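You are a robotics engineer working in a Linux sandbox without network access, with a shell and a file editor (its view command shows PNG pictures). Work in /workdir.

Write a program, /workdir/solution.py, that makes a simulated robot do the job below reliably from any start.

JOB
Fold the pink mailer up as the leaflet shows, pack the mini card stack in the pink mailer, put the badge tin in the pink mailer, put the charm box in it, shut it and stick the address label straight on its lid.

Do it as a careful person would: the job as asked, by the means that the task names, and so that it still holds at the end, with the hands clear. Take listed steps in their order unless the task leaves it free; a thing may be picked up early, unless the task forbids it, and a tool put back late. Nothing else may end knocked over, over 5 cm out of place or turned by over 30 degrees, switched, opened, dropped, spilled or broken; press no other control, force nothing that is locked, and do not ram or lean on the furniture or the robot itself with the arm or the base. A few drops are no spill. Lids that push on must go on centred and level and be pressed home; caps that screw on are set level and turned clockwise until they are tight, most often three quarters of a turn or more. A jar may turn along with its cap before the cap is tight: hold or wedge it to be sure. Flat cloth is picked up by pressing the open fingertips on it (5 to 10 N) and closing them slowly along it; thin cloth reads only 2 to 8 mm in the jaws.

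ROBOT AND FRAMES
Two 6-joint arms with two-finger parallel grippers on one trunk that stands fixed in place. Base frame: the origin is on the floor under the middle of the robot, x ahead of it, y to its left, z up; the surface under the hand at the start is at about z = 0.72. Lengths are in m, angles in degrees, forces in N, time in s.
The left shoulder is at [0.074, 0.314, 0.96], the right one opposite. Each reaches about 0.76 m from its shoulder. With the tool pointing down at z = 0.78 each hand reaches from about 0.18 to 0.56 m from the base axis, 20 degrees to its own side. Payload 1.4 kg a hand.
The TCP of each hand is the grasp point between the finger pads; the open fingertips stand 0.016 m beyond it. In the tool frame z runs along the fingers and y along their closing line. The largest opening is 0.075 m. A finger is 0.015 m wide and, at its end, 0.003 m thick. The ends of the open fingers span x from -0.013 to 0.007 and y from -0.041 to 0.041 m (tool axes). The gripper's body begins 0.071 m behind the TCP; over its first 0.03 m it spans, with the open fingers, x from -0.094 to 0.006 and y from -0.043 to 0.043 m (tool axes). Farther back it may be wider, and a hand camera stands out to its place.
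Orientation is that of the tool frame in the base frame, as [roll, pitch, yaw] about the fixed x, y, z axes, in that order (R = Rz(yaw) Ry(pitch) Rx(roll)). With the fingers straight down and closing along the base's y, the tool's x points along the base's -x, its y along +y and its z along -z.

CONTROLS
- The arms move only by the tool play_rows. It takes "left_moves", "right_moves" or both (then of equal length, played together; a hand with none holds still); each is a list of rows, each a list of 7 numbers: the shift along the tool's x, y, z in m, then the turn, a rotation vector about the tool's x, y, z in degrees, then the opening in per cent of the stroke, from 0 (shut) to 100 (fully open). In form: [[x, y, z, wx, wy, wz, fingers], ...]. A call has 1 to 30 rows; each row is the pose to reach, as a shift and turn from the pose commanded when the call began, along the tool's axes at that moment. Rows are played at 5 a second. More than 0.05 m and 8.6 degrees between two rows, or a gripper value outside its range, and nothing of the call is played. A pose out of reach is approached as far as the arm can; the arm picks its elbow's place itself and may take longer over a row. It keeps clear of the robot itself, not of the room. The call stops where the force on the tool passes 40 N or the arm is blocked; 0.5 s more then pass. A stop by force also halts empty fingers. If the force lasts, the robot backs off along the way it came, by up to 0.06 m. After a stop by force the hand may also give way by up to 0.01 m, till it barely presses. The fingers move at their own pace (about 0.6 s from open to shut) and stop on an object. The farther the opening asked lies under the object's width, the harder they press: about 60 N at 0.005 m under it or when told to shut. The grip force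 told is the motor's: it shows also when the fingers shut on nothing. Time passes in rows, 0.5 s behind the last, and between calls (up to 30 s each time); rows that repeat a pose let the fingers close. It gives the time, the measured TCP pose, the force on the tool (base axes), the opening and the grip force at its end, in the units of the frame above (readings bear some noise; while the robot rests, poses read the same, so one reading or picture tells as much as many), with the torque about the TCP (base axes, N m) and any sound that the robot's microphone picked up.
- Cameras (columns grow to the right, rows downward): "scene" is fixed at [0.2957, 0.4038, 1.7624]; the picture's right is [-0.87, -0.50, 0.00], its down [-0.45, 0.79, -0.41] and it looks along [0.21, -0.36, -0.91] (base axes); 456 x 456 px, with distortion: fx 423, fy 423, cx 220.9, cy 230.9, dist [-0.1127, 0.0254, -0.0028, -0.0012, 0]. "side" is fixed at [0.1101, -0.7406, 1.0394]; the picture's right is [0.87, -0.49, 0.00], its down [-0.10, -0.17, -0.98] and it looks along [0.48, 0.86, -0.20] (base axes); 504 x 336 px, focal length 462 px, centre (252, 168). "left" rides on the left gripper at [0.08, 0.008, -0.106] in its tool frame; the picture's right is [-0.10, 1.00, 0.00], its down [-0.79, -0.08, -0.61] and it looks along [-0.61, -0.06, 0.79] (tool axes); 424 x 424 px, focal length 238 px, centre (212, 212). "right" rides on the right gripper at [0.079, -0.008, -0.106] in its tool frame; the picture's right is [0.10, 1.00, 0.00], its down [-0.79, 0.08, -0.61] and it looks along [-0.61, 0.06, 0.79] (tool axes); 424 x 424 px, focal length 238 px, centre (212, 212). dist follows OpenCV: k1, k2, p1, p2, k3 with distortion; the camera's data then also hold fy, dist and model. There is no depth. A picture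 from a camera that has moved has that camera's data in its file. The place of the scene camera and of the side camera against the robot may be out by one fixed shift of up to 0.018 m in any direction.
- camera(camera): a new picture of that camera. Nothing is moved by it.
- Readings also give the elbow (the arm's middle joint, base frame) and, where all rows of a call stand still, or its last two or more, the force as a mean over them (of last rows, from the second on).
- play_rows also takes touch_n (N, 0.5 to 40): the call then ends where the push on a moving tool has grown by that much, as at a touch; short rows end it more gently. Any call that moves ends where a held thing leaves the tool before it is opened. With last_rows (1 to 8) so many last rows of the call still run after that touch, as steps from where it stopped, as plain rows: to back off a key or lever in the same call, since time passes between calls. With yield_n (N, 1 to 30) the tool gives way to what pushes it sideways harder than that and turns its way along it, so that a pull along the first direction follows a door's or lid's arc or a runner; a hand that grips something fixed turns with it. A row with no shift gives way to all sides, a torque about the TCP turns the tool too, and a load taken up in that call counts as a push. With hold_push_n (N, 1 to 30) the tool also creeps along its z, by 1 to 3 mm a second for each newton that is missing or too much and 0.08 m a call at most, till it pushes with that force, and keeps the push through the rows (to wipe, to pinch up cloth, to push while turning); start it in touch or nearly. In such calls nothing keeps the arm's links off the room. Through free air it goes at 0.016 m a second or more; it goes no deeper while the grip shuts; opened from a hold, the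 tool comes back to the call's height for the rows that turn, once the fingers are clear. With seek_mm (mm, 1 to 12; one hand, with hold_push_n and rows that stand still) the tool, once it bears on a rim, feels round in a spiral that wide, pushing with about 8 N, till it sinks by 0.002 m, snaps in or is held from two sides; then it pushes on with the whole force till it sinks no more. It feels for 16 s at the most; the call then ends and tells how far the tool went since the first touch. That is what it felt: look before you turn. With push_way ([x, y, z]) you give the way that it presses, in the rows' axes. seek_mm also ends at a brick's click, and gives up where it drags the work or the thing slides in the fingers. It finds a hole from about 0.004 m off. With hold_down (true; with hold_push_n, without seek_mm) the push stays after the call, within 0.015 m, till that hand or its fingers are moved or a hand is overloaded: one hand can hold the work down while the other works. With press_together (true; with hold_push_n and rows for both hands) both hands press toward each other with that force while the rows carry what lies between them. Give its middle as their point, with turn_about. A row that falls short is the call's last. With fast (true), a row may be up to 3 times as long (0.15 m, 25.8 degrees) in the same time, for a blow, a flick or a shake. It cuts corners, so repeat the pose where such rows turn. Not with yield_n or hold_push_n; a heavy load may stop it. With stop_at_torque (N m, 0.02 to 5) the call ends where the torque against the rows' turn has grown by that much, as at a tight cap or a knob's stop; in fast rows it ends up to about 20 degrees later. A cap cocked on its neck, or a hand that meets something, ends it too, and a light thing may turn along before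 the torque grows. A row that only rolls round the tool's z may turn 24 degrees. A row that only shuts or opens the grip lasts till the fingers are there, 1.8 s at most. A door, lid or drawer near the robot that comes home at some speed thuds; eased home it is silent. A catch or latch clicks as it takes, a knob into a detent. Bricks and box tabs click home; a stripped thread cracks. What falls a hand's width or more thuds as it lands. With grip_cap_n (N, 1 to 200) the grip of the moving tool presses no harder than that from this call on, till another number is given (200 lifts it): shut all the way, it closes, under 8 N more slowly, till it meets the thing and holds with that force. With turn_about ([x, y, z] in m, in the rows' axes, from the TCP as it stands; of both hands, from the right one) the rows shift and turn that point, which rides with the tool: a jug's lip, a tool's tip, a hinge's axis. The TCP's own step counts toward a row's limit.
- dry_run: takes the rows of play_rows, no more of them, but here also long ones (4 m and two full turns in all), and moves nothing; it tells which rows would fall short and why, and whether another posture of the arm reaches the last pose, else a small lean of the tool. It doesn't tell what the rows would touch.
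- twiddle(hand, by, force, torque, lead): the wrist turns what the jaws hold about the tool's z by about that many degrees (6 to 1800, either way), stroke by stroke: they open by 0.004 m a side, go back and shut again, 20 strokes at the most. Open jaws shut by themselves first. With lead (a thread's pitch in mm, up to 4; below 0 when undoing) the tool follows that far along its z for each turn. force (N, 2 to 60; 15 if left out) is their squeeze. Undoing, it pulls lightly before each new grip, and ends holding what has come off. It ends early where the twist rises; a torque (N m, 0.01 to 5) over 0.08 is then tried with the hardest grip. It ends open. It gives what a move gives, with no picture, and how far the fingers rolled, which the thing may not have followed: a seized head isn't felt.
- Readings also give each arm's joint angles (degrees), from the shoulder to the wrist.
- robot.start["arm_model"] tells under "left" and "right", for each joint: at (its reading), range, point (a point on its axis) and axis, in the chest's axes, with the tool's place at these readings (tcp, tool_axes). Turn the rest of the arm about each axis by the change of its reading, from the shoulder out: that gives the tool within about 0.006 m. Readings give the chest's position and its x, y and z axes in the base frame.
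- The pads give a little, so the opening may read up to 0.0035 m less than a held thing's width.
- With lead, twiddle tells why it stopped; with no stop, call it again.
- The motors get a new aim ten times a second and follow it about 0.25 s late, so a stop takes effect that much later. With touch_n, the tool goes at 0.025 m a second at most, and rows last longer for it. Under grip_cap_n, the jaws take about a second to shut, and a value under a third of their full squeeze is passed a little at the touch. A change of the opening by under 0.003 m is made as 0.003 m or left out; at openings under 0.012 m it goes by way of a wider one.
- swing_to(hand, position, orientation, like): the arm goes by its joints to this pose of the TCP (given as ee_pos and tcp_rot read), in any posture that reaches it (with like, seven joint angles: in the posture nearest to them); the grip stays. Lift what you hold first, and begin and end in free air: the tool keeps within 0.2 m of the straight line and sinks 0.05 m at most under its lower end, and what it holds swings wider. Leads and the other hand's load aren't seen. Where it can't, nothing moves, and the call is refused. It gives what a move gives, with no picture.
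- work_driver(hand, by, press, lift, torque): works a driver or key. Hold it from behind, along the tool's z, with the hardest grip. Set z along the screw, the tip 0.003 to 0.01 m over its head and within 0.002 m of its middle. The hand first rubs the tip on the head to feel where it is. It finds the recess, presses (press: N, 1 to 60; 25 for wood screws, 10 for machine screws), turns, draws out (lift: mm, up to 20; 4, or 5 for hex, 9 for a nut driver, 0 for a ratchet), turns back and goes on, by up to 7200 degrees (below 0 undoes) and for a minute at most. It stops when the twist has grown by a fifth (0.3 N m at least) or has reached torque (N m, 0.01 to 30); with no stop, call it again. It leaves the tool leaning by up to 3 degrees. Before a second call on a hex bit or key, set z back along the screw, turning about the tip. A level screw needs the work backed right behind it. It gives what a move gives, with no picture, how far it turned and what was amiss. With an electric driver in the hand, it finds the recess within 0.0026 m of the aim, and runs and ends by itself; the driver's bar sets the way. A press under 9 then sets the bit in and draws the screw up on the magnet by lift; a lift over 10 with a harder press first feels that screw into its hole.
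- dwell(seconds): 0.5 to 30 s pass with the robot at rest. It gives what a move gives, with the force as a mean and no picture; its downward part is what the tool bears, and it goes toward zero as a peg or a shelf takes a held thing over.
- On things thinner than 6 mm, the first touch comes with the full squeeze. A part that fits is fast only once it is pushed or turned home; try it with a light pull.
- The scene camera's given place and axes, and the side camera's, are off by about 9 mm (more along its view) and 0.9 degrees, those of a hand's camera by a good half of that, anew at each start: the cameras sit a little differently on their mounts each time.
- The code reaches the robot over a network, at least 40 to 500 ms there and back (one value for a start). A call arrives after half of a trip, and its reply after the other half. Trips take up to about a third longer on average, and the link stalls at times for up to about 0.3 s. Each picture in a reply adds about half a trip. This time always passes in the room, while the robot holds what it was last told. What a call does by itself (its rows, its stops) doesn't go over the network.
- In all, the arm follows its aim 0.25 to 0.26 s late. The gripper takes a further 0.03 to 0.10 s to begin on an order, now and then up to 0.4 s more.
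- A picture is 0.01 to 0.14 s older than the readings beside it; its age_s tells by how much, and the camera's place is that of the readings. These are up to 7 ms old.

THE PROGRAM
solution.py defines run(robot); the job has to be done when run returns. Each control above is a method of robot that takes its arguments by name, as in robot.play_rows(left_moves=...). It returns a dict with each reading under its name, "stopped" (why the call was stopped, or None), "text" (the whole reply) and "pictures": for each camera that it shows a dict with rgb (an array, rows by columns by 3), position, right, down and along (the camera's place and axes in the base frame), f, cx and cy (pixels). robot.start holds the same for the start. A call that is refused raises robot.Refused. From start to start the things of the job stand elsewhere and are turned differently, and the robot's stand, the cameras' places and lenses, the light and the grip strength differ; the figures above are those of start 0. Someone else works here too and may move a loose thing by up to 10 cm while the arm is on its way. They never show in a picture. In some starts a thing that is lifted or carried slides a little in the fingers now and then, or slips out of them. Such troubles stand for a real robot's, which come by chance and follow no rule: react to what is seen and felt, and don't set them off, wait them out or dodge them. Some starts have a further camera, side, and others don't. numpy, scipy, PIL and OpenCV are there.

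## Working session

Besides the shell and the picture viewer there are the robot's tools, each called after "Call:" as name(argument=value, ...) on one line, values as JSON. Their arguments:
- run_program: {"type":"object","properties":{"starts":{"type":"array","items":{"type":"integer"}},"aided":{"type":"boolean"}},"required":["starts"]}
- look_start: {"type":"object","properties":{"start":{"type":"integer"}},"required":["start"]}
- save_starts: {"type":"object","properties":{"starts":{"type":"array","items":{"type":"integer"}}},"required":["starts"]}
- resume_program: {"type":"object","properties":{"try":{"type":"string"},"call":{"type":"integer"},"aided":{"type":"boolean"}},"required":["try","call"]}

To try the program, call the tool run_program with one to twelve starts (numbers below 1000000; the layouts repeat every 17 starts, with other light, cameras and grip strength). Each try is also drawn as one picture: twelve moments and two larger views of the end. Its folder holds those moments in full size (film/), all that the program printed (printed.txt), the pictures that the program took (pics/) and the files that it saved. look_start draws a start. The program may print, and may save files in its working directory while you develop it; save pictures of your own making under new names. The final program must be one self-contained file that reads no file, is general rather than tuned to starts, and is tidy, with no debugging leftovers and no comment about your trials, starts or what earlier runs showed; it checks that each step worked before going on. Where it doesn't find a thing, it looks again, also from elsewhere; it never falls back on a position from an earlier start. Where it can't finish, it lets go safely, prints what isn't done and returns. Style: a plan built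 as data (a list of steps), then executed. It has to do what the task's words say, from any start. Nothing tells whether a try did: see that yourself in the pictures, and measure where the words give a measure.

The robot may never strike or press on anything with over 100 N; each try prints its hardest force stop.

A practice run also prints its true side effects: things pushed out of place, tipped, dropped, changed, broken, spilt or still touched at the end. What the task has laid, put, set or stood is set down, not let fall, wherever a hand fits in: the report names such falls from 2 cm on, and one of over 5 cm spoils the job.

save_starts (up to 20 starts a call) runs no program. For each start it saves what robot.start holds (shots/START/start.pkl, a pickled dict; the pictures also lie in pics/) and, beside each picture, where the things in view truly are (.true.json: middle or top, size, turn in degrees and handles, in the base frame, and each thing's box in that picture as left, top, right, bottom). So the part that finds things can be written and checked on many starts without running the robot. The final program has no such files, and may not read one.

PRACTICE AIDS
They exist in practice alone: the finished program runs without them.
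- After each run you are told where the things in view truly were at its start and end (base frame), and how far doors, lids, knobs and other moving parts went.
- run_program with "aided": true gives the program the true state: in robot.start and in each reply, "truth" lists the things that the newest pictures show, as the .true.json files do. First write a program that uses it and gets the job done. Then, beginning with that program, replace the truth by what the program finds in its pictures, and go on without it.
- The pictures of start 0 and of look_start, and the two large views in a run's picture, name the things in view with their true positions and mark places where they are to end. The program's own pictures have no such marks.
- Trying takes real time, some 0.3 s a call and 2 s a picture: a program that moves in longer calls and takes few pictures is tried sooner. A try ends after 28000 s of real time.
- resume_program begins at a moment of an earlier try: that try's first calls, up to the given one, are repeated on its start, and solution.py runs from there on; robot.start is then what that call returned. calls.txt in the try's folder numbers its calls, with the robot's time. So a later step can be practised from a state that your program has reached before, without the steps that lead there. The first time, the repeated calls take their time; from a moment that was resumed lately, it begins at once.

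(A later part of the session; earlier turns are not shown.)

```bash
cd /workdir; grep -v 'thread' runs/042_start6/out.txt | cut -c1-200 | head -42; for s in 14 15; do grep 'slide\|Trouble' runs/042_start$s/out.txt | cut -c1-100; done; sed -n '/>> label/,$p' runs/042_start21/out.txt | cut -c1-220
```

```text
    mat 1.0 [554.2 329.8 -74. ] None
    address label 0.8 [ 456.  -382.9   25.8] [-2.   2.1  1.8]
    leaflet 0.52 [739.8 -23.3   1.1] None
    table's edge 0.9 [198.7   0.   -0.1] None
    mini card stack 0.93 [ 540.9  420.6 -159.9] [ 5.9 10.6  0.1]
    badge tin 1.0 [583.7 337.3 -74. ] [  4.7   8.3 -80. ]
    charm box 0.99 [580.7 241.2  11.1] [4.7 7.2 0.1]
   misfits [0.1 1.2 1.7 1.8 1.9 2.5 2.7 1.4 0.8 2.  1.7 1.1 1.7 3.1 0.7 0.2]
    mat 0.94 [539.3 321.2 -73.7] None
    address label 0.75 [ 447.5 -380.8   26.2] [-4.8  1.9  2.2]
    leaflet 0.5 [724.1 -24.7   1.7] None
    table's edge 0.92 [191.9  -0.    0.2] None
    mini card stack 0.94 [ 525.7  411.3 -159.6] [ 3.9 -1.7  0.4]
    badge tin 1.0 [568.6 329.8 -73.7] [  2.1  -2.6 -79.7]
    charm box 0.99 [566.2 235.   12.2] [ 1.7 -2.4  1.2]
L [-0.3  1.3 -0.4  3.5 -0.4  1.6  3.7  1.9 -4.4 -0.3 -1.6  0.1 -0.8  0.8  5.8  0.5  0.1 -0.1] 
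R [-0.5  1.3 -0.2  1.1 -1.9 -2.9 -2.7  1.1 -2.2  0.6 -1.5 -0.1 -5.4  1.8  7.6  0.8  0.1  0.3] 
G [-9.8  0.2  0.   0.   0.   0.5]
CHECKPOINT #54 t121 calibrated
>> place
   slide 102 1.0 [ -0.4  87.9 -17.5]
   look #58 129 0.94 d[ 1.6 -0.4 -0.5 -0.1 -0.   0. ] moved[ 1.6 -0.4  0. ] ±0.6 
   look #63 164 0.92 d[ 1.8 -0.7  0.6  0.3 -0.  -0. ] moved[ 3.9 -7.8 -7.7] ±0.5 
   slide 36 1.0 [  4.7  10.2 -11.5]
   look #66 157 0.86 d[ 1.6 -1.7  0.8  0.1 -0.1 -0.2] moved[-0.2 -1.  -0.2] ±0.6 
   look #71 140 0.93 d[ 0.7 -0.3  1.   0.2 -0.  -0.1] moved[  6.1   5.4 -10.3] ±0.4 
   slide 32 1.6 [  5.7   4.5 -10.5]
   look #74 161 0.86 d[ 3.1  0.7  0.7  0.1 -0.1  0.1] moved[2.4 1.  0.2] ±0.6 
   look #79 187 0.92 d[ 2.3  0.9  0.9  0.2 -0.  -0.4] moved[  6.6   2.6 -10. ] ±0.3 
   slide 31 1.6 [ 9.1  3.2 -9.8]
   look #82 168 0.87 d[ 3.5  1.5  0.6  0.1 -0.1 -0.4] moved[1.2 0.5 0. ] ±0.5 
   look #88 207 0.91 d[ 1.  -0.2  0.5  0.1 -0.1 -0.8] moved[ 1.7 -2.3 -9.2] ±0.4 
   slide 28 1.6 [ 2.9 -2.  -9.2]
   look #91 137 0.88 d[-0.4 -1.  -0.   0.4 -0.1 -0.9] moved[-1.4 -0.8 -0.1] ±0.7 
   look #96 139 0.87 d[ 0.5 -0.6  0.6  0.1 -0.  -0.7] moved[ 0.6 -3.3 -8. ] ±0.6 
   slide 25 1.6 [-0.9 -3.9 -8.1]
   look #99 168 0.84 d[ 2.7  0.7  0.   0.3  0.2 -0.5] moved[2.2 1.3 0.2] ±0.6 
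   look #104 161 0.92 d[ 3.   1.6  0.7  0.2 -0.1 -0.3] moved[ 6.9 -1.2 -7. ] ±0.4 
   slide 22 1.6 [ 9.2 -0.1 -6.8]
   look #107 134 0.89 d[ 0.  -1.3  0.7  0.2 -0.2 -0.8] moved[-3.  -2.9 -0.4] ±0.6 
   look #112 132 0.87 d[ 0.7 -0.9  0.7  0.  -0.2  0. ] moved[ 1.4 -2.5 -5. ] ±0.9 
   slide 17 1.6 [-2.  -4.9 -5.4]
   slide 80 1.0 [ 31.3  -2.6 -24.4]
   slide 67 1.6 [ 24.6  -0.6 -20.8]
   slide 64 1.6 [ 22.7  -1.8 -19.9]
   slide 62 1.6 [ 22.2  -1.3 -19.5]
   slide 54 1.6 [ 15.7  -2.  -17.1]
   slide 53 1.6 [ 15.2  -1.2 -16.8]
   slide 49 1.6 [ 13.4  -1.3 -15.6]
   slide 44 1.6 [  5.3 -21.  -12.6]
   slide 41 1.6 [  2.1   7.3 -13.4]
   slide 36 1.6 [ 14.8  -8.4 -10.6]
    def place(c): slide(c,good_places(c)[0])
  File "solution.py", line 1297, in slide
    raise Trouble("the mailer does not slide to its place")
<run_path>.Trouble: the mailer does not slide to its place
   slide 84 1.0 [ 29.   31.3 -24.3]
   slide 62 1.6 [ 11.8   2.1 -20.4]
   slide 60 1.6 [ 17.4  -4.1 -19.1]
   slide 48 1.6 [  5.6  -9.2 -15.4]
   slide 45 1.6 [ -1.2  -3.8 -15. ]
   slide 41 1.6 [ -1.   -3.9 -13.5]
   slide 35 1.6 [  0.3  -3.3 -11.7]
   slide 30 1.6 [ 2.7 -3.9 -9.8]
   slide 22 1.6 [ 2.4 -3.  -7.4]
   slide 20 1.6 [ 3.  -2.9 -6.5]
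    def place(c): slide(c,good_places(c)[0])
  File "solution.py", line 1297, in slide
    raise Trouble("the mailer does not slide to its place")
<run_path>.Trouble: the mailer does not slide to its place
>> label_test
   thread right 0.1s room 20 effort 0 {} -106/74/12
   found #58 address label 0.76 [ 0.6  1.7 -0.2]
   thread right 0.1s room 14 effort 5 {} 104/14/55
pitch 35.00000000000001 yaw 8.565820408377599e-15
#60 before {'centre': [0.507, -0.438, 0.795], 'yaw': -90.0, 'tilt': 0, 'foot_top_z': [0.795, 0.796]} True in tool [  1.7 -10.3  67.7] w36.1 [ 2.1 -0.8 -2.1]
#63 at {'centre': [0.507, -0.438, 0.795], 'yaw': -90.0, 'tilt': 0, 'foot_top_z': [0.795, 0.796]} True in tool [  1.8 -16.7  19.9] w36.1 [-1.1  0.3  1.9]
#66 shut {'centre': [0.512, -0.439, 0.802], 'yaw': -90.0, 'tilt': 0, 'foot_top_z': [0.795, 0.81]} True in tool [  0.8 -14.9  22.3] w0.4 [-3.2  1.3  3. ]
#69 peel {'centre': [0.499, -0.435, 0.805], 'yaw': -89.0, 'tilt': 10, 'foot_top_z': [0.795, 0.815]} True in tool [ -0.7 -13.   23.6] w0.4 [ 2.   0.6 -4. ]
#72 up {'centre': [0.49, -0.435, 0.85], 'yaw': -89.0, 'tilt': 39, 'foot_top_z': [0.826, 0.874]} True in tool [-1.   0.6 27.8] w0.4 [ 0.9 -0.2 -0.3]
#75 over {'centre': [0.472, -0.039, 0.775], 'yaw': -103.0, 'tilt': 40, 'foot_top_z': [0.75, 0.8]} True in tool [-1.1  2.4 27.4] w0.4 [-1.1 -3.2  1.2]
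   thread left 0.1s room 10 effort 4 {} 80/-90/24
#77 watch {'centre': [0.472, -0.039, 0.775], 'yaw': -103.0, 'tilt': 40, 'foot_top_z': [0.75, 0.8]} True in tool [-0.1  2.4 28.2] w0.4 [-1.2 -2.2  0. ]
#80 down 45 {'centre': [0.473, -0.038, 0.751], 'yaw': -103.0, 'tilt': 40, 'foot_top_z': [0.726, 0.776]} True in tool [-0.2  2.  28.4] w0.4 [-0.7 -1.8  1.3]
#83 down 30 {'centre': [0.476, -0.04, 0.742], 'yaw': -103.0, 'tilt': 27, 'foot_top_z': [0.723, 0.76]} True in tool [-0.3 -5.5 27.5] w0.4 [-0.7 -0.3  1.5]
#86 down 18 {'centre': [0.477, -0.04, 0.735], 'yaw': -103.0, 'tilt': 15, 'foot_top_z': [0.723, 0.748]} True in tool [ -0.6 -10.9  25.3] w0.4 [-1.8 -2.2  1.8]
#89 down 10 {'centre': [0.478, -0.041, 0.731], 'yaw': -103.0, 'tilt': 1, 'foot_top_z': [0.723, 0.739]} True in tool [ -0.3 -14.9  23.9] w0.4 [-1.6 -2.6  1.9]
#92 down 4 {'centre': [0.479, -0.041, 0.731], 'yaw': -103.0, 'tilt': 1, 'foot_top_z': [0.723, 0.739]} True in tool [  0.  -15.2  23.4] w0.4 [-2.5 -2.3  3.4]
#96 pinned {'centre': [0.479, -0.041, 0.731], 'yaw': -103.0, 'tilt': 0, 'foot_top_z': [0.723, 0.738]} True in tool [ -0.2 -15.3  23.4] w0.4 [-1.8 -1.5  2.1]
#99 open {'centre': [0.478, -0.041, 0.729], 'yaw': -103.0, 'tilt': 0, 'foot_top_z': [0.723, 0.736]} True in tool [ -0.1 -11.7  24. ] w8.4 [ 1.   1.  -1.5]
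#102 back 8 {'centre': [0.477, -0.04, 0.725], 'yaw': -103.0, 'tilt': 0, 'foot_top_z': [0.723, 0.727]} True in tool [ -3.  -16.   30.2] w8.4 [ 1.5  2.6 -1.7]
#105 back 16 {'centre': [0.476, -0.04, 0.724], 'yaw': -103.0, 'tilt': 0, 'foot_top_z': [0.723, 0.725]} True in tool [ -1.7 -19.1  37. ] w8.4 [ 1.8  1.7 -1. ]
#108 back 28 {'centre': [0.476, -0.04, 0.724], 'yaw': -103.0, 'tilt': 0, 'foot_top_z': [0.723, 0.725]} True in tool [ -0.  -26.4  46.4] w8.4 [ 1.4  2.3 -3.2]
#112 wiped {'centre': [0.444, -0.033, 0.724], 'yaw': -106.0, 'tilt': 0, 'foot_top_z': [0.723, 0.725]} True in tool [  4.5 518.2 210.2] w8.4 [-0.5  1.3 -1.4]
#115 end {'centre': [0.443, -0.033, 0.724], 'yaw': -106.0, 'tilt': 0, 'foot_top_z': [0.723, 0.725]} True in tool [  5.6 518.2 209.4] w8.4 [-1.2  0.5 -0.5]
#115 t168 done | [433. -30. 722.] -17.0 0 
CHECKPOINT #116 t170 label_test
```

```bash
cd /workdir && ls && wc -l src/*.py
```

```text
dev
mont.py
pics
runs
shots
solution.py
src
start0
v
  205 src/a_geom.py
  149 src/b_arm.py
  265 src/c_cell.py
  358 src/d_see.py
   88 src/e_things.py
  475 src/f_fold.py
   32 src/h_label.py
  133 src/x_dev.py
    8 src/y1.py
   18 src/y2.py
   39 src/y3.py
 1770 total
```

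```bash
cd /workdir && cat src/a_geom.py src/b_arm.py
```

```text
"""Fold the pink mailer, pack it, shut it and label it.

Lengths are in millimetres, angles in degrees, forces in newtons; poses are 4 x 4 matrices.
The mailer's own frame has x toward the lid, y to the left and z up from the table.
"""
from collections import namedtuple
from contextlib import suppress

import cv2
import numpy as np
from scipy.ndimage import map_coordinates
from scipy.optimize import least_squares
from scipy.spatial.transform import Rotation

TABLE = 720.0
CARD = 3.0
LEFT, RIGHT = 1, -1
FRONT, BACK = -1, 1
SIDE = {LEFT: "left", RIGHT: "right"}
END = {FRONT: "front", BACK: "back"}


class Trouble(Exception):
    """A step could not be carried out or did not have its effect."""


class OutOfReach(Trouble):
    """The robot ended a move to keep clear of itself or of a joint's end."""


# ---------------------------------------------------------------- geometry

def vec(*values):
    return np.array(values, float)


def sin(angle):
    return np.sin(np.radians(angle))


def cos(angle):
    return np.cos(np.radians(angle))


def atan(y, x):
    return np.degrees(np.arctan2(y, x))


def wrap(angle, period=360):
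    return (angle + period / 2) % period - period / 2


def unit(v):
    return v / np.linalg.norm(v, axis=-1, keepdims=True)


def turn(axis, angle):
    """Rotation(s) about the x (0), y (1) or z (2) axis."""
    i, j = (axis + 1) % 3, (axis + 2) % 3
    pose = np.tile(np.eye(4), np.shape(angle) + (1, 1))
    pose[..., i, i] = pose[..., j, j] = cos(angle)
    pose[..., j, i] = sin(angle)
    pose[..., i, j] = -sin(angle)
    return pose


def shift(x=0.0, y=0.0, z=0.0):
    pose = np.tile(np.eye(4), np.broadcast(x, y, z).shape + (1, 1))
    pose[..., 0, 3], pose[..., 1, 3], pose[..., 2, 3] = x, y, z
    return pose


def pose_of(six):
    """Pose from a shift and a rotation vector."""
    pose = shift(*six[:3])
    pose[:3, :3] = Rotation.from_rotvec(six[3:], degrees=True).as_matrix()
    return pose


def six_of(pose):
    return np.r_[pose[:3, 3], Rotation.from_matrix(pose[:3, :3]).as_rotvec(degrees=True)]


def apply(pose, points):
    return np.asarray(points, float) @ np.swapaxes(pose[..., :3, :3], -1, -2) + (
        pose[..., None, :3, 3] if np.ndim(points) > 1 else pose[..., :3, 3])


def about(point, rotation):
    return shift(*point) @ rotation @ shift(*-np.asarray(point, float))


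def flat_pose(x, y, heading, z=TABLE):
    return shift(x, y, z) @ turn(2, heading)


def camera_pose(picture):
    pose = shift(*1000 * np.array(picture["position"]))
    pose[:3, :3] = Rotation.from_matrix(np.transpose([picture["right"], picture["down"], picture["along"]])).as_matrix()
    return pose


def heading_of(pose):
    return atan(pose[1, 0], pose[0, 0])


def attitude(fin, toward=0.0, lean=0.0):
    """Fingers down with the gripper's body toward `fin`, then tipped by `lean` toward `toward`."""
    return turn(2, toward) @ turn(1, -np.asarray(lean)) @ turn(2, np.subtract(fin, toward)) @ turn(1, 180)


def grid(*ranges):
    """All combinations of the given values, one array for each range."""
    return [a.ravel() for a in np.meshgrid(*[np.asarray(r, float) for r in ranges], indexing="ij")]


inv = np.linalg.inv


# ---------------------------------------------------------------- the mailer

Panel = namedtuple("Panel", "parent hinge outline")
HALF_DEPTH, WALL_HEIGHT, LID_DEPTH = 51.5, 63.3, 99.8
EAR_HINGE, OUTER_HINGE, WING_HINGE = 84.9, 88.25, 77.3
CHAIN_END = 218.6


def mailer_panels():
    """Each panel's hinge on its parent, and its outline (out from the hinge, along the hinge)."""
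    def strip(length, near, far=None):
        return [(0, -near), (length, -(far or near)), (length, far or near), (0, near)]

    def mirrored(outline, sign):
        return [(u, sign * v) for u, v in outline][::sign]

    ear = [(0, 3.3), (43, 3.3), (47, 7), (47, 44.8), (21.2, 59.7), (0, 59.7)]
    wing = [(0, 0.8), (12, 5.4), (24, 11.2), (38, 23.6), (53.4, 43.6), (53.4, 73.3), (0, 92.5)]
    tuck = [(0, -72.5), (38.5, -72.5), (50.5, -67.5), (55.5, -55.5), (55.5, 55.5), (50.5, 67.5), (38.5, 72.5), (0, 72.5)]
    table = [
        ("base", None, (0, 0, 0), [(u - HALF_DEPTH, v) for u, v in strip(2 * HALF_DEPTH, OUTER_HINGE)]),
        ("front wall", "base", (-HALF_DEPTH, 0, 180), strip(62.5, EAR_HINGE)),
        ("back wall", "base", (HALF_DEPTH, 0, 0), strip(WALL_HEIGHT, EAR_HINGE)),
        ("lid", "back wall", (WALL_HEIGHT, 0, 0), strip(LID_DEPTH, WING_HINGE)),
        ("tuck flap", "lid", (LID_DEPTH, 0, 0), tuck)]
    for s, side in SIDE.items():
        table += [(f"{side} {end} ear", f"{end} wall", (0, e * s * EAR_HINGE, e * s * 90), mirrored(ear, -e * s))
                  for e, end in END.items()]
        table += [
            (f"{side} outer wall", "base", (0, s * OUTER_HINGE, s * 90), strip(63, 53)),
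            (f"{side} wall top", f"{side} outer wall", (63, 0, 0), strip(7, 49)),
            (f"{side} inner wall", f"{side} wall top", (7, 0, 0), strip(60.4, 49, 46)),
            (f"{side} lid wing", "lid", (0, s * WING_HINGE, s * 90), mirrored(wing, -s))]
    return {name: Panel(parent, flat_pose(*hinge, z=0 if parent else CARD / 2), np.array(outline, float))
            for name, parent, hinge, outline in table}


PANELS = mailer_panels()


def beside(panel, points):
    """How far points, given in a panel's frame, lie outside its outline."""
    outline = PANELS[panel].outline
    normals = unit(np.roll(outline, -1, 0) - outline)[:, ::-1] * (1, -1)
    return (points[..., :2] @ normals.T - (normals * outline).sum(1)).max(-1)


class Mailer:
    """Where the mailer stands and how far each of its hinges is folded."""

    def __init__(self, pose, angles=None):
        self.pose = pose
        self.angles = {**dict.fromkeys(PANELS, 0.0), **(angles or {})}

    def folded(self, angles, pose=None):
        return Mailer(self.pose if pose is None else pose, {**self.angles, **angles})

    def frames(self):
        frames = {None: self.pose}
        for name, panel in PANELS.items():
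            frames[name] = frames[panel.parent] @ panel.hinge @ turn(1, -self.angles[name])
        del frames[None]
        return frames

    def point(self, panel, out, along, above=0.0):
        """A point given on a panel; `above` counts from the card's middle toward its inner face."""
        return apply(self.frames()[panel], vec(out, along, above))

    def distance(self, points, without=()):
        nearest = np.full(points.shape[:-1], np.inf)
        for name, frame in self.frames().items():
            if name not in without:
                local = (points - frame[:3, 3]) @ frame[:3, :3]
                nearest = np.minimum(nearest, np.hypot(np.maximum(beside(name, local), 0), local[..., 2]))
        return nearest - CARD / 2


class Block:
    """An upright box that the arms have to keep clear of."""

    def __init__(self, pose, size):
        self.pose, self.size = pose, np.asarray(size, float)

    def distance(self, points):
        beyond = np.abs((points - self.pose[:3, 3]) @ self.pose[:3, :3]) - self.size / 2
        return np.linalg.norm(np.maximum(beyond, 0), axis=-1) + np.minimum(beyond.max(-1), 0)
# ---------------------------------------------------------------- the arms

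JOINTS = [0, 1, 3, 4, 5, 6]
JOINT_RANGE = np.array([[-148, -88, 2, -88, 2, -118], [173, 118, 175, 88, 178, 118]], float)
JOINT_STIFFNESS = vec(80, 80, 80, 20, 20, 20) * 1000 * np.pi / 180
JOINT_FRICTION = vec(0.27, 0.68, 0.42, 0.4, 0.5, 0.4)
JOINT_SAG = vec(0, 0.025, 0.076, 0.464, 0.229, 0) / 1000
JOINT_PLAY = vec(0, 0.12, 0.08, 0.15, 0.33, 0)
UPPER_ARM, FOREARM, WRIST, TOOL = vec(0, 0, 264), vec(245, 0, 60), vec(74, 0, 0), vec(44, 0, 166.4)
OPEN = 75.0
FINGERTIP = vec(1, 0, 16)
BEAM = Block(shift(55, 0, 825), (215, 800, 68))

FREE = np.zeros(6)
Way = namedtuple("Way", "pose grip force", defaults=(None, FREE))


def wrench(force, offset=(0, 0, 0)):
    """A force that acts this far from the middle of the fingertips, and its moment about that."""
    return np.concatenate(np.broadcast_arrays(force, np.cross(offset, force)), -1)


def gripper_balls(opening, side):
    """Centres and radii of balls that fill the gripper."""
    finger = [(5.5 - 0.14 * h, 16 - h, 1.5 + 0.14 * h) for h in (2, 6, 10.5, 16, 22.5, 30, 39, 50, 63)]
    finger += [(-4.5, 14, 1.6), (-12, 2, 2), (-20, -12, 2.5), (-28, -25, 3), (-52, -37, 3), (-80, -46, 3), (-90, -53, 4),
               (-14, -25, 5), (-25, -40, 7), (-50, -49, 6)]
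    balls = [(x, s * (opening / 2 + r), z, r) for x, z, r in finger for s in (1, -1)]
    balls += [(x, y, -69, 15) for x in (-7, -32, -56, -81) for y in (-30, 0, 30)]
    balls += [(-44, 0, -110, 31), (-44, 0, -140, 31), (10, 8 * side, -122, 8), (35, 8 * side, -118, 8),
              (60, 8 * side, -114, 8), (85, 8 * side, -111, 18)]
    balls = np.array(balls, float)
    return balls[:, :3], balls[:, 3]


ARM_BALLS = {4: vec((0, 0, 0, 33), (0, 0, 34, 33), (4, 0, 68, 32)),
             3: vec((2, -12, 2, 43), (0, 14, 0, 38), (48, 0, 58, 35), (48, 0, 0, 38)),
             2: vec((40, 0, 40, 44), (78, 0, 55, 38), (120, 0, 57, 34), (160, 0, 60, 36), (205, 0, 62, 40)),
             1: vec((0, 0, 260, 52), (0, 0, 205, 38), (0, 0, 160, 38), (0, 0, 115, 38))}
ARM_RADII = np.concatenate([balls[:, 3] for balls in ARM_BALLS.values()])
BEHIND_TIP = np.r_[FINGERTIP[2] - gripper_balls(0, 1)[0][:, 2], np.full(len(ARM_RADII), 200.0)]


class Arm:
    """One arm: its kinematics as read and as calibrated, and what it was last told."""

    def __init__(self, side, start):
        self.side, self.name = side, SIDE[side]
        self.foot = shift(*1000 * np.add(start["chest position"], start["arm_model"][self.name]["point"][0]))
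        self.foot[2, 3] = 1000 * start["chest position"][2]
        self.signs = vec(-side, 1, 1, 1, side, -side)
        self.errors = np.zeros(18)      # joint offsets, the foot's pose, the camera's pose on the tool
        self.read(start)
        self.lens = inv(self.reading) @ camera_pose(start["pictures"][self.name])
        self.command, self.aim = self.reading, self.joints
        self.grip, self.force, self.drift = min(OPEN, self.width), FREE, np.zeros(6)

    def read(self, reply):
        self.reading = shift(*1000 * np.array(reply[self.name + "_ee_pos"]))
        self.reading[:3, :3] = Rotation.from_euler("xyz", reply[self.name + "_tcp_rot"], degrees=True).as_matrix()
        self.joints = self.inverse(self.reading)[0]
        self.width = 1000 * reply[self.name + "_grip_width"]
        self.load = np.array(reply[self.name + "_contact_force"])

    def links(self, joints):
        """Frames of the six links and of the tool, as the motors reckon them."""
        a = np.moveaxis((joints - vec(0, 0, 90, 0, 90, 0)) * self.signs, -1, 0)
        frames = [self.foot @ turn(2, a[0])]
        for offset, axis, angle in zip((vec(20, 0, 0), UPPER_ARM, FOREARM, WRIST, np.zeros(3)), (1, 1, 1, 2, 0), a[1:]):
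            frames.append(frames[-1] @ shift(*offset) @ turn(axis, angle))
        return frames + [frames[-1] @ turn(1, 90) @ shift(*TOOL)]

    def inverse(self, pose):
        """Joint angles for tool poses as the motors reckon them, and how far these stay inside the arm's range."""
        wrist = inv(self.foot) @ pose @ shift(*-TOOL) @ turn(1, -90)
        swing = atan(wrist[..., 1, 3], wrist[..., 0, 3])
        m = turn(2, -swing) @ wrist
        pitch = atan(-m[..., 2, 0], m[..., 0, 0])
        pitch = np.where(pitch < -120, pitch + 360, pitch)
        out, up = m[..., 0, 3] - 20 - WRIST[0] * cos(pitch), m[..., 2, 3] + WRIST[0] * sin(pitch)
        upper, fore, span = UPPER_ARM[2], np.linalg.norm(FOREARM), np.hypot(out, up)
        bend = np.degrees(np.arccos(np.clip((span ** 2 - upper ** 2 - fore ** 2) / (2 * upper * fore), -1, 1)))
        shoulder = atan(out, up) - atan(fore * sin(bend), upper + fore * cos(bend))
        elbow = bend - atan(FOREARM[0], FOREARM[2])
        joints = np.stack([swing, shoulder, elbow, pitch - shoulder - elbow,
                           np.degrees(np.arcsin(np.clip(m[..., 1, 0], -1, 1))), atan(-m[..., 1, 2], m[..., 1, 1])], -1)
        joints = joints * self.signs + vec(0, 0, 90, 0, 90, 0)
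        room = np.minimum(joints - JOINT_RANGE[0], JOINT_RANGE[1] - joints)
        room[..., 4] -= 12
        return joints, np.minimum(room.min(-1), np.minimum(bend - 18, (upper + fore - span) / 2))

    def torques(self, frames, point, force, first=6):
        """Joint torques of a force and moment at a point that the joints before `first` carry."""
        arms = np.stack([f[..., :3, 3] for f in frames[:6]], -2)
        axes = np.stack([f[..., :3, axis] for f, axis in zip(frames, (2, 1, 1, 1, 2, 0))], -2)
        moments = np.cross(point[..., None, :] - arms, force[..., None, :3]) + force[..., None, 3:]
        return (axes * moments).sum(-1) * self.signs * (np.arange(6) < first)

    def sag(self, joints, force=FREE):
        """How far the links hang off their motors under their own weight while the tool pushes with this force."""
        f = self.links(joints)
        masses = [(1, UPPER_ARM / 2, 1.3), (2, FOREARM / 2, 0.9), (3, WRIST / 2, 0.45),
                  (6, vec(-44, 0, -170), 0.35), (6, vec(-35, 0, -90), 0.6)]
        weight = sum(self.torques(f, apply(f[i], at), wrench(vec(0, 0, -9.81 * kg)), min(i + 1, 6)) for i, at, kg in masses)
        weight = weight - self.torques(f, apply(f[6], FINGERTIP), force)
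        return JOINT_SAG * weight + JOINT_PLAY * np.tanh(weight / 100)

    def mounting(self):
        return self.foot @ pose_of(self.errors[6:12]) @ inv(self.foot)

    def true_lens(self):
        return shift(*self.errors[12:15]) @ self.lens @ pose_of(np.r_[0, 0, 0, self.errors[15:]])

    def true_links(self, joints, force=FREE):
        return [self.mounting() @ f for f in self.links(joints + self.errors[:6] + self.sag(joints, force))]

    def solve(self, pose):
        """Motor angles that truly bring the tool to these poses, and their room to the limits."""
        joints, room = self.inverse(inv(self.mounting()) @ pose)
        joints = joints - self.errors[:6] - self.sag(joints)
        return joints, np.minimum(room, np.minimum(joints - JOINT_RANGE[0], JOINT_RANGE[1] - joints).min(-1))

    @property
    def pose(self):
        return self.true_links(self.joints, self.force)[-1]

    @property
    def target(self):
        return self.true_links(self.aim)[-1]

    def balls(self, links, opening):
        centres, radii = gripper_balls(opening, self.side)
        parts = [apply(links[6], centres)] + [apply(links[i], balls[:, :3]) for i, balls in ARM_BALLS.items()]
        return np.concatenate(parts, -2), np.r_[radii, ARM_RADII]

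    def strained(self, joints, force):
        """The motors' aim that makes the soft joints stand at these angles and push with this force."""
        if not np.any(force):
            return joints
        frames = self.links(joints)
        bend = self.torques(frames, apply(frames[6], FINGERTIP), force) / JOINT_STIFFNESS
        return joints + bend + self.sag(joints) - self.sag(joints, force)

    def compensated(self, joints, force):
        """The pose to command for these angles and this force, with a lead for the joints' friction."""
        self.drift = np.clip(self.drift + (joints - self.aim) / 0.15, -1, 1)
        self.aim, self.force = joints, force
        aim = self.strained(joints, force) + JOINT_FRICTION * self.drift
        return self.links(np.clip(aim, JOINT_RANGE[0] + 0.5, JOINT_RANGE[1] - 0.5))[-1]
```

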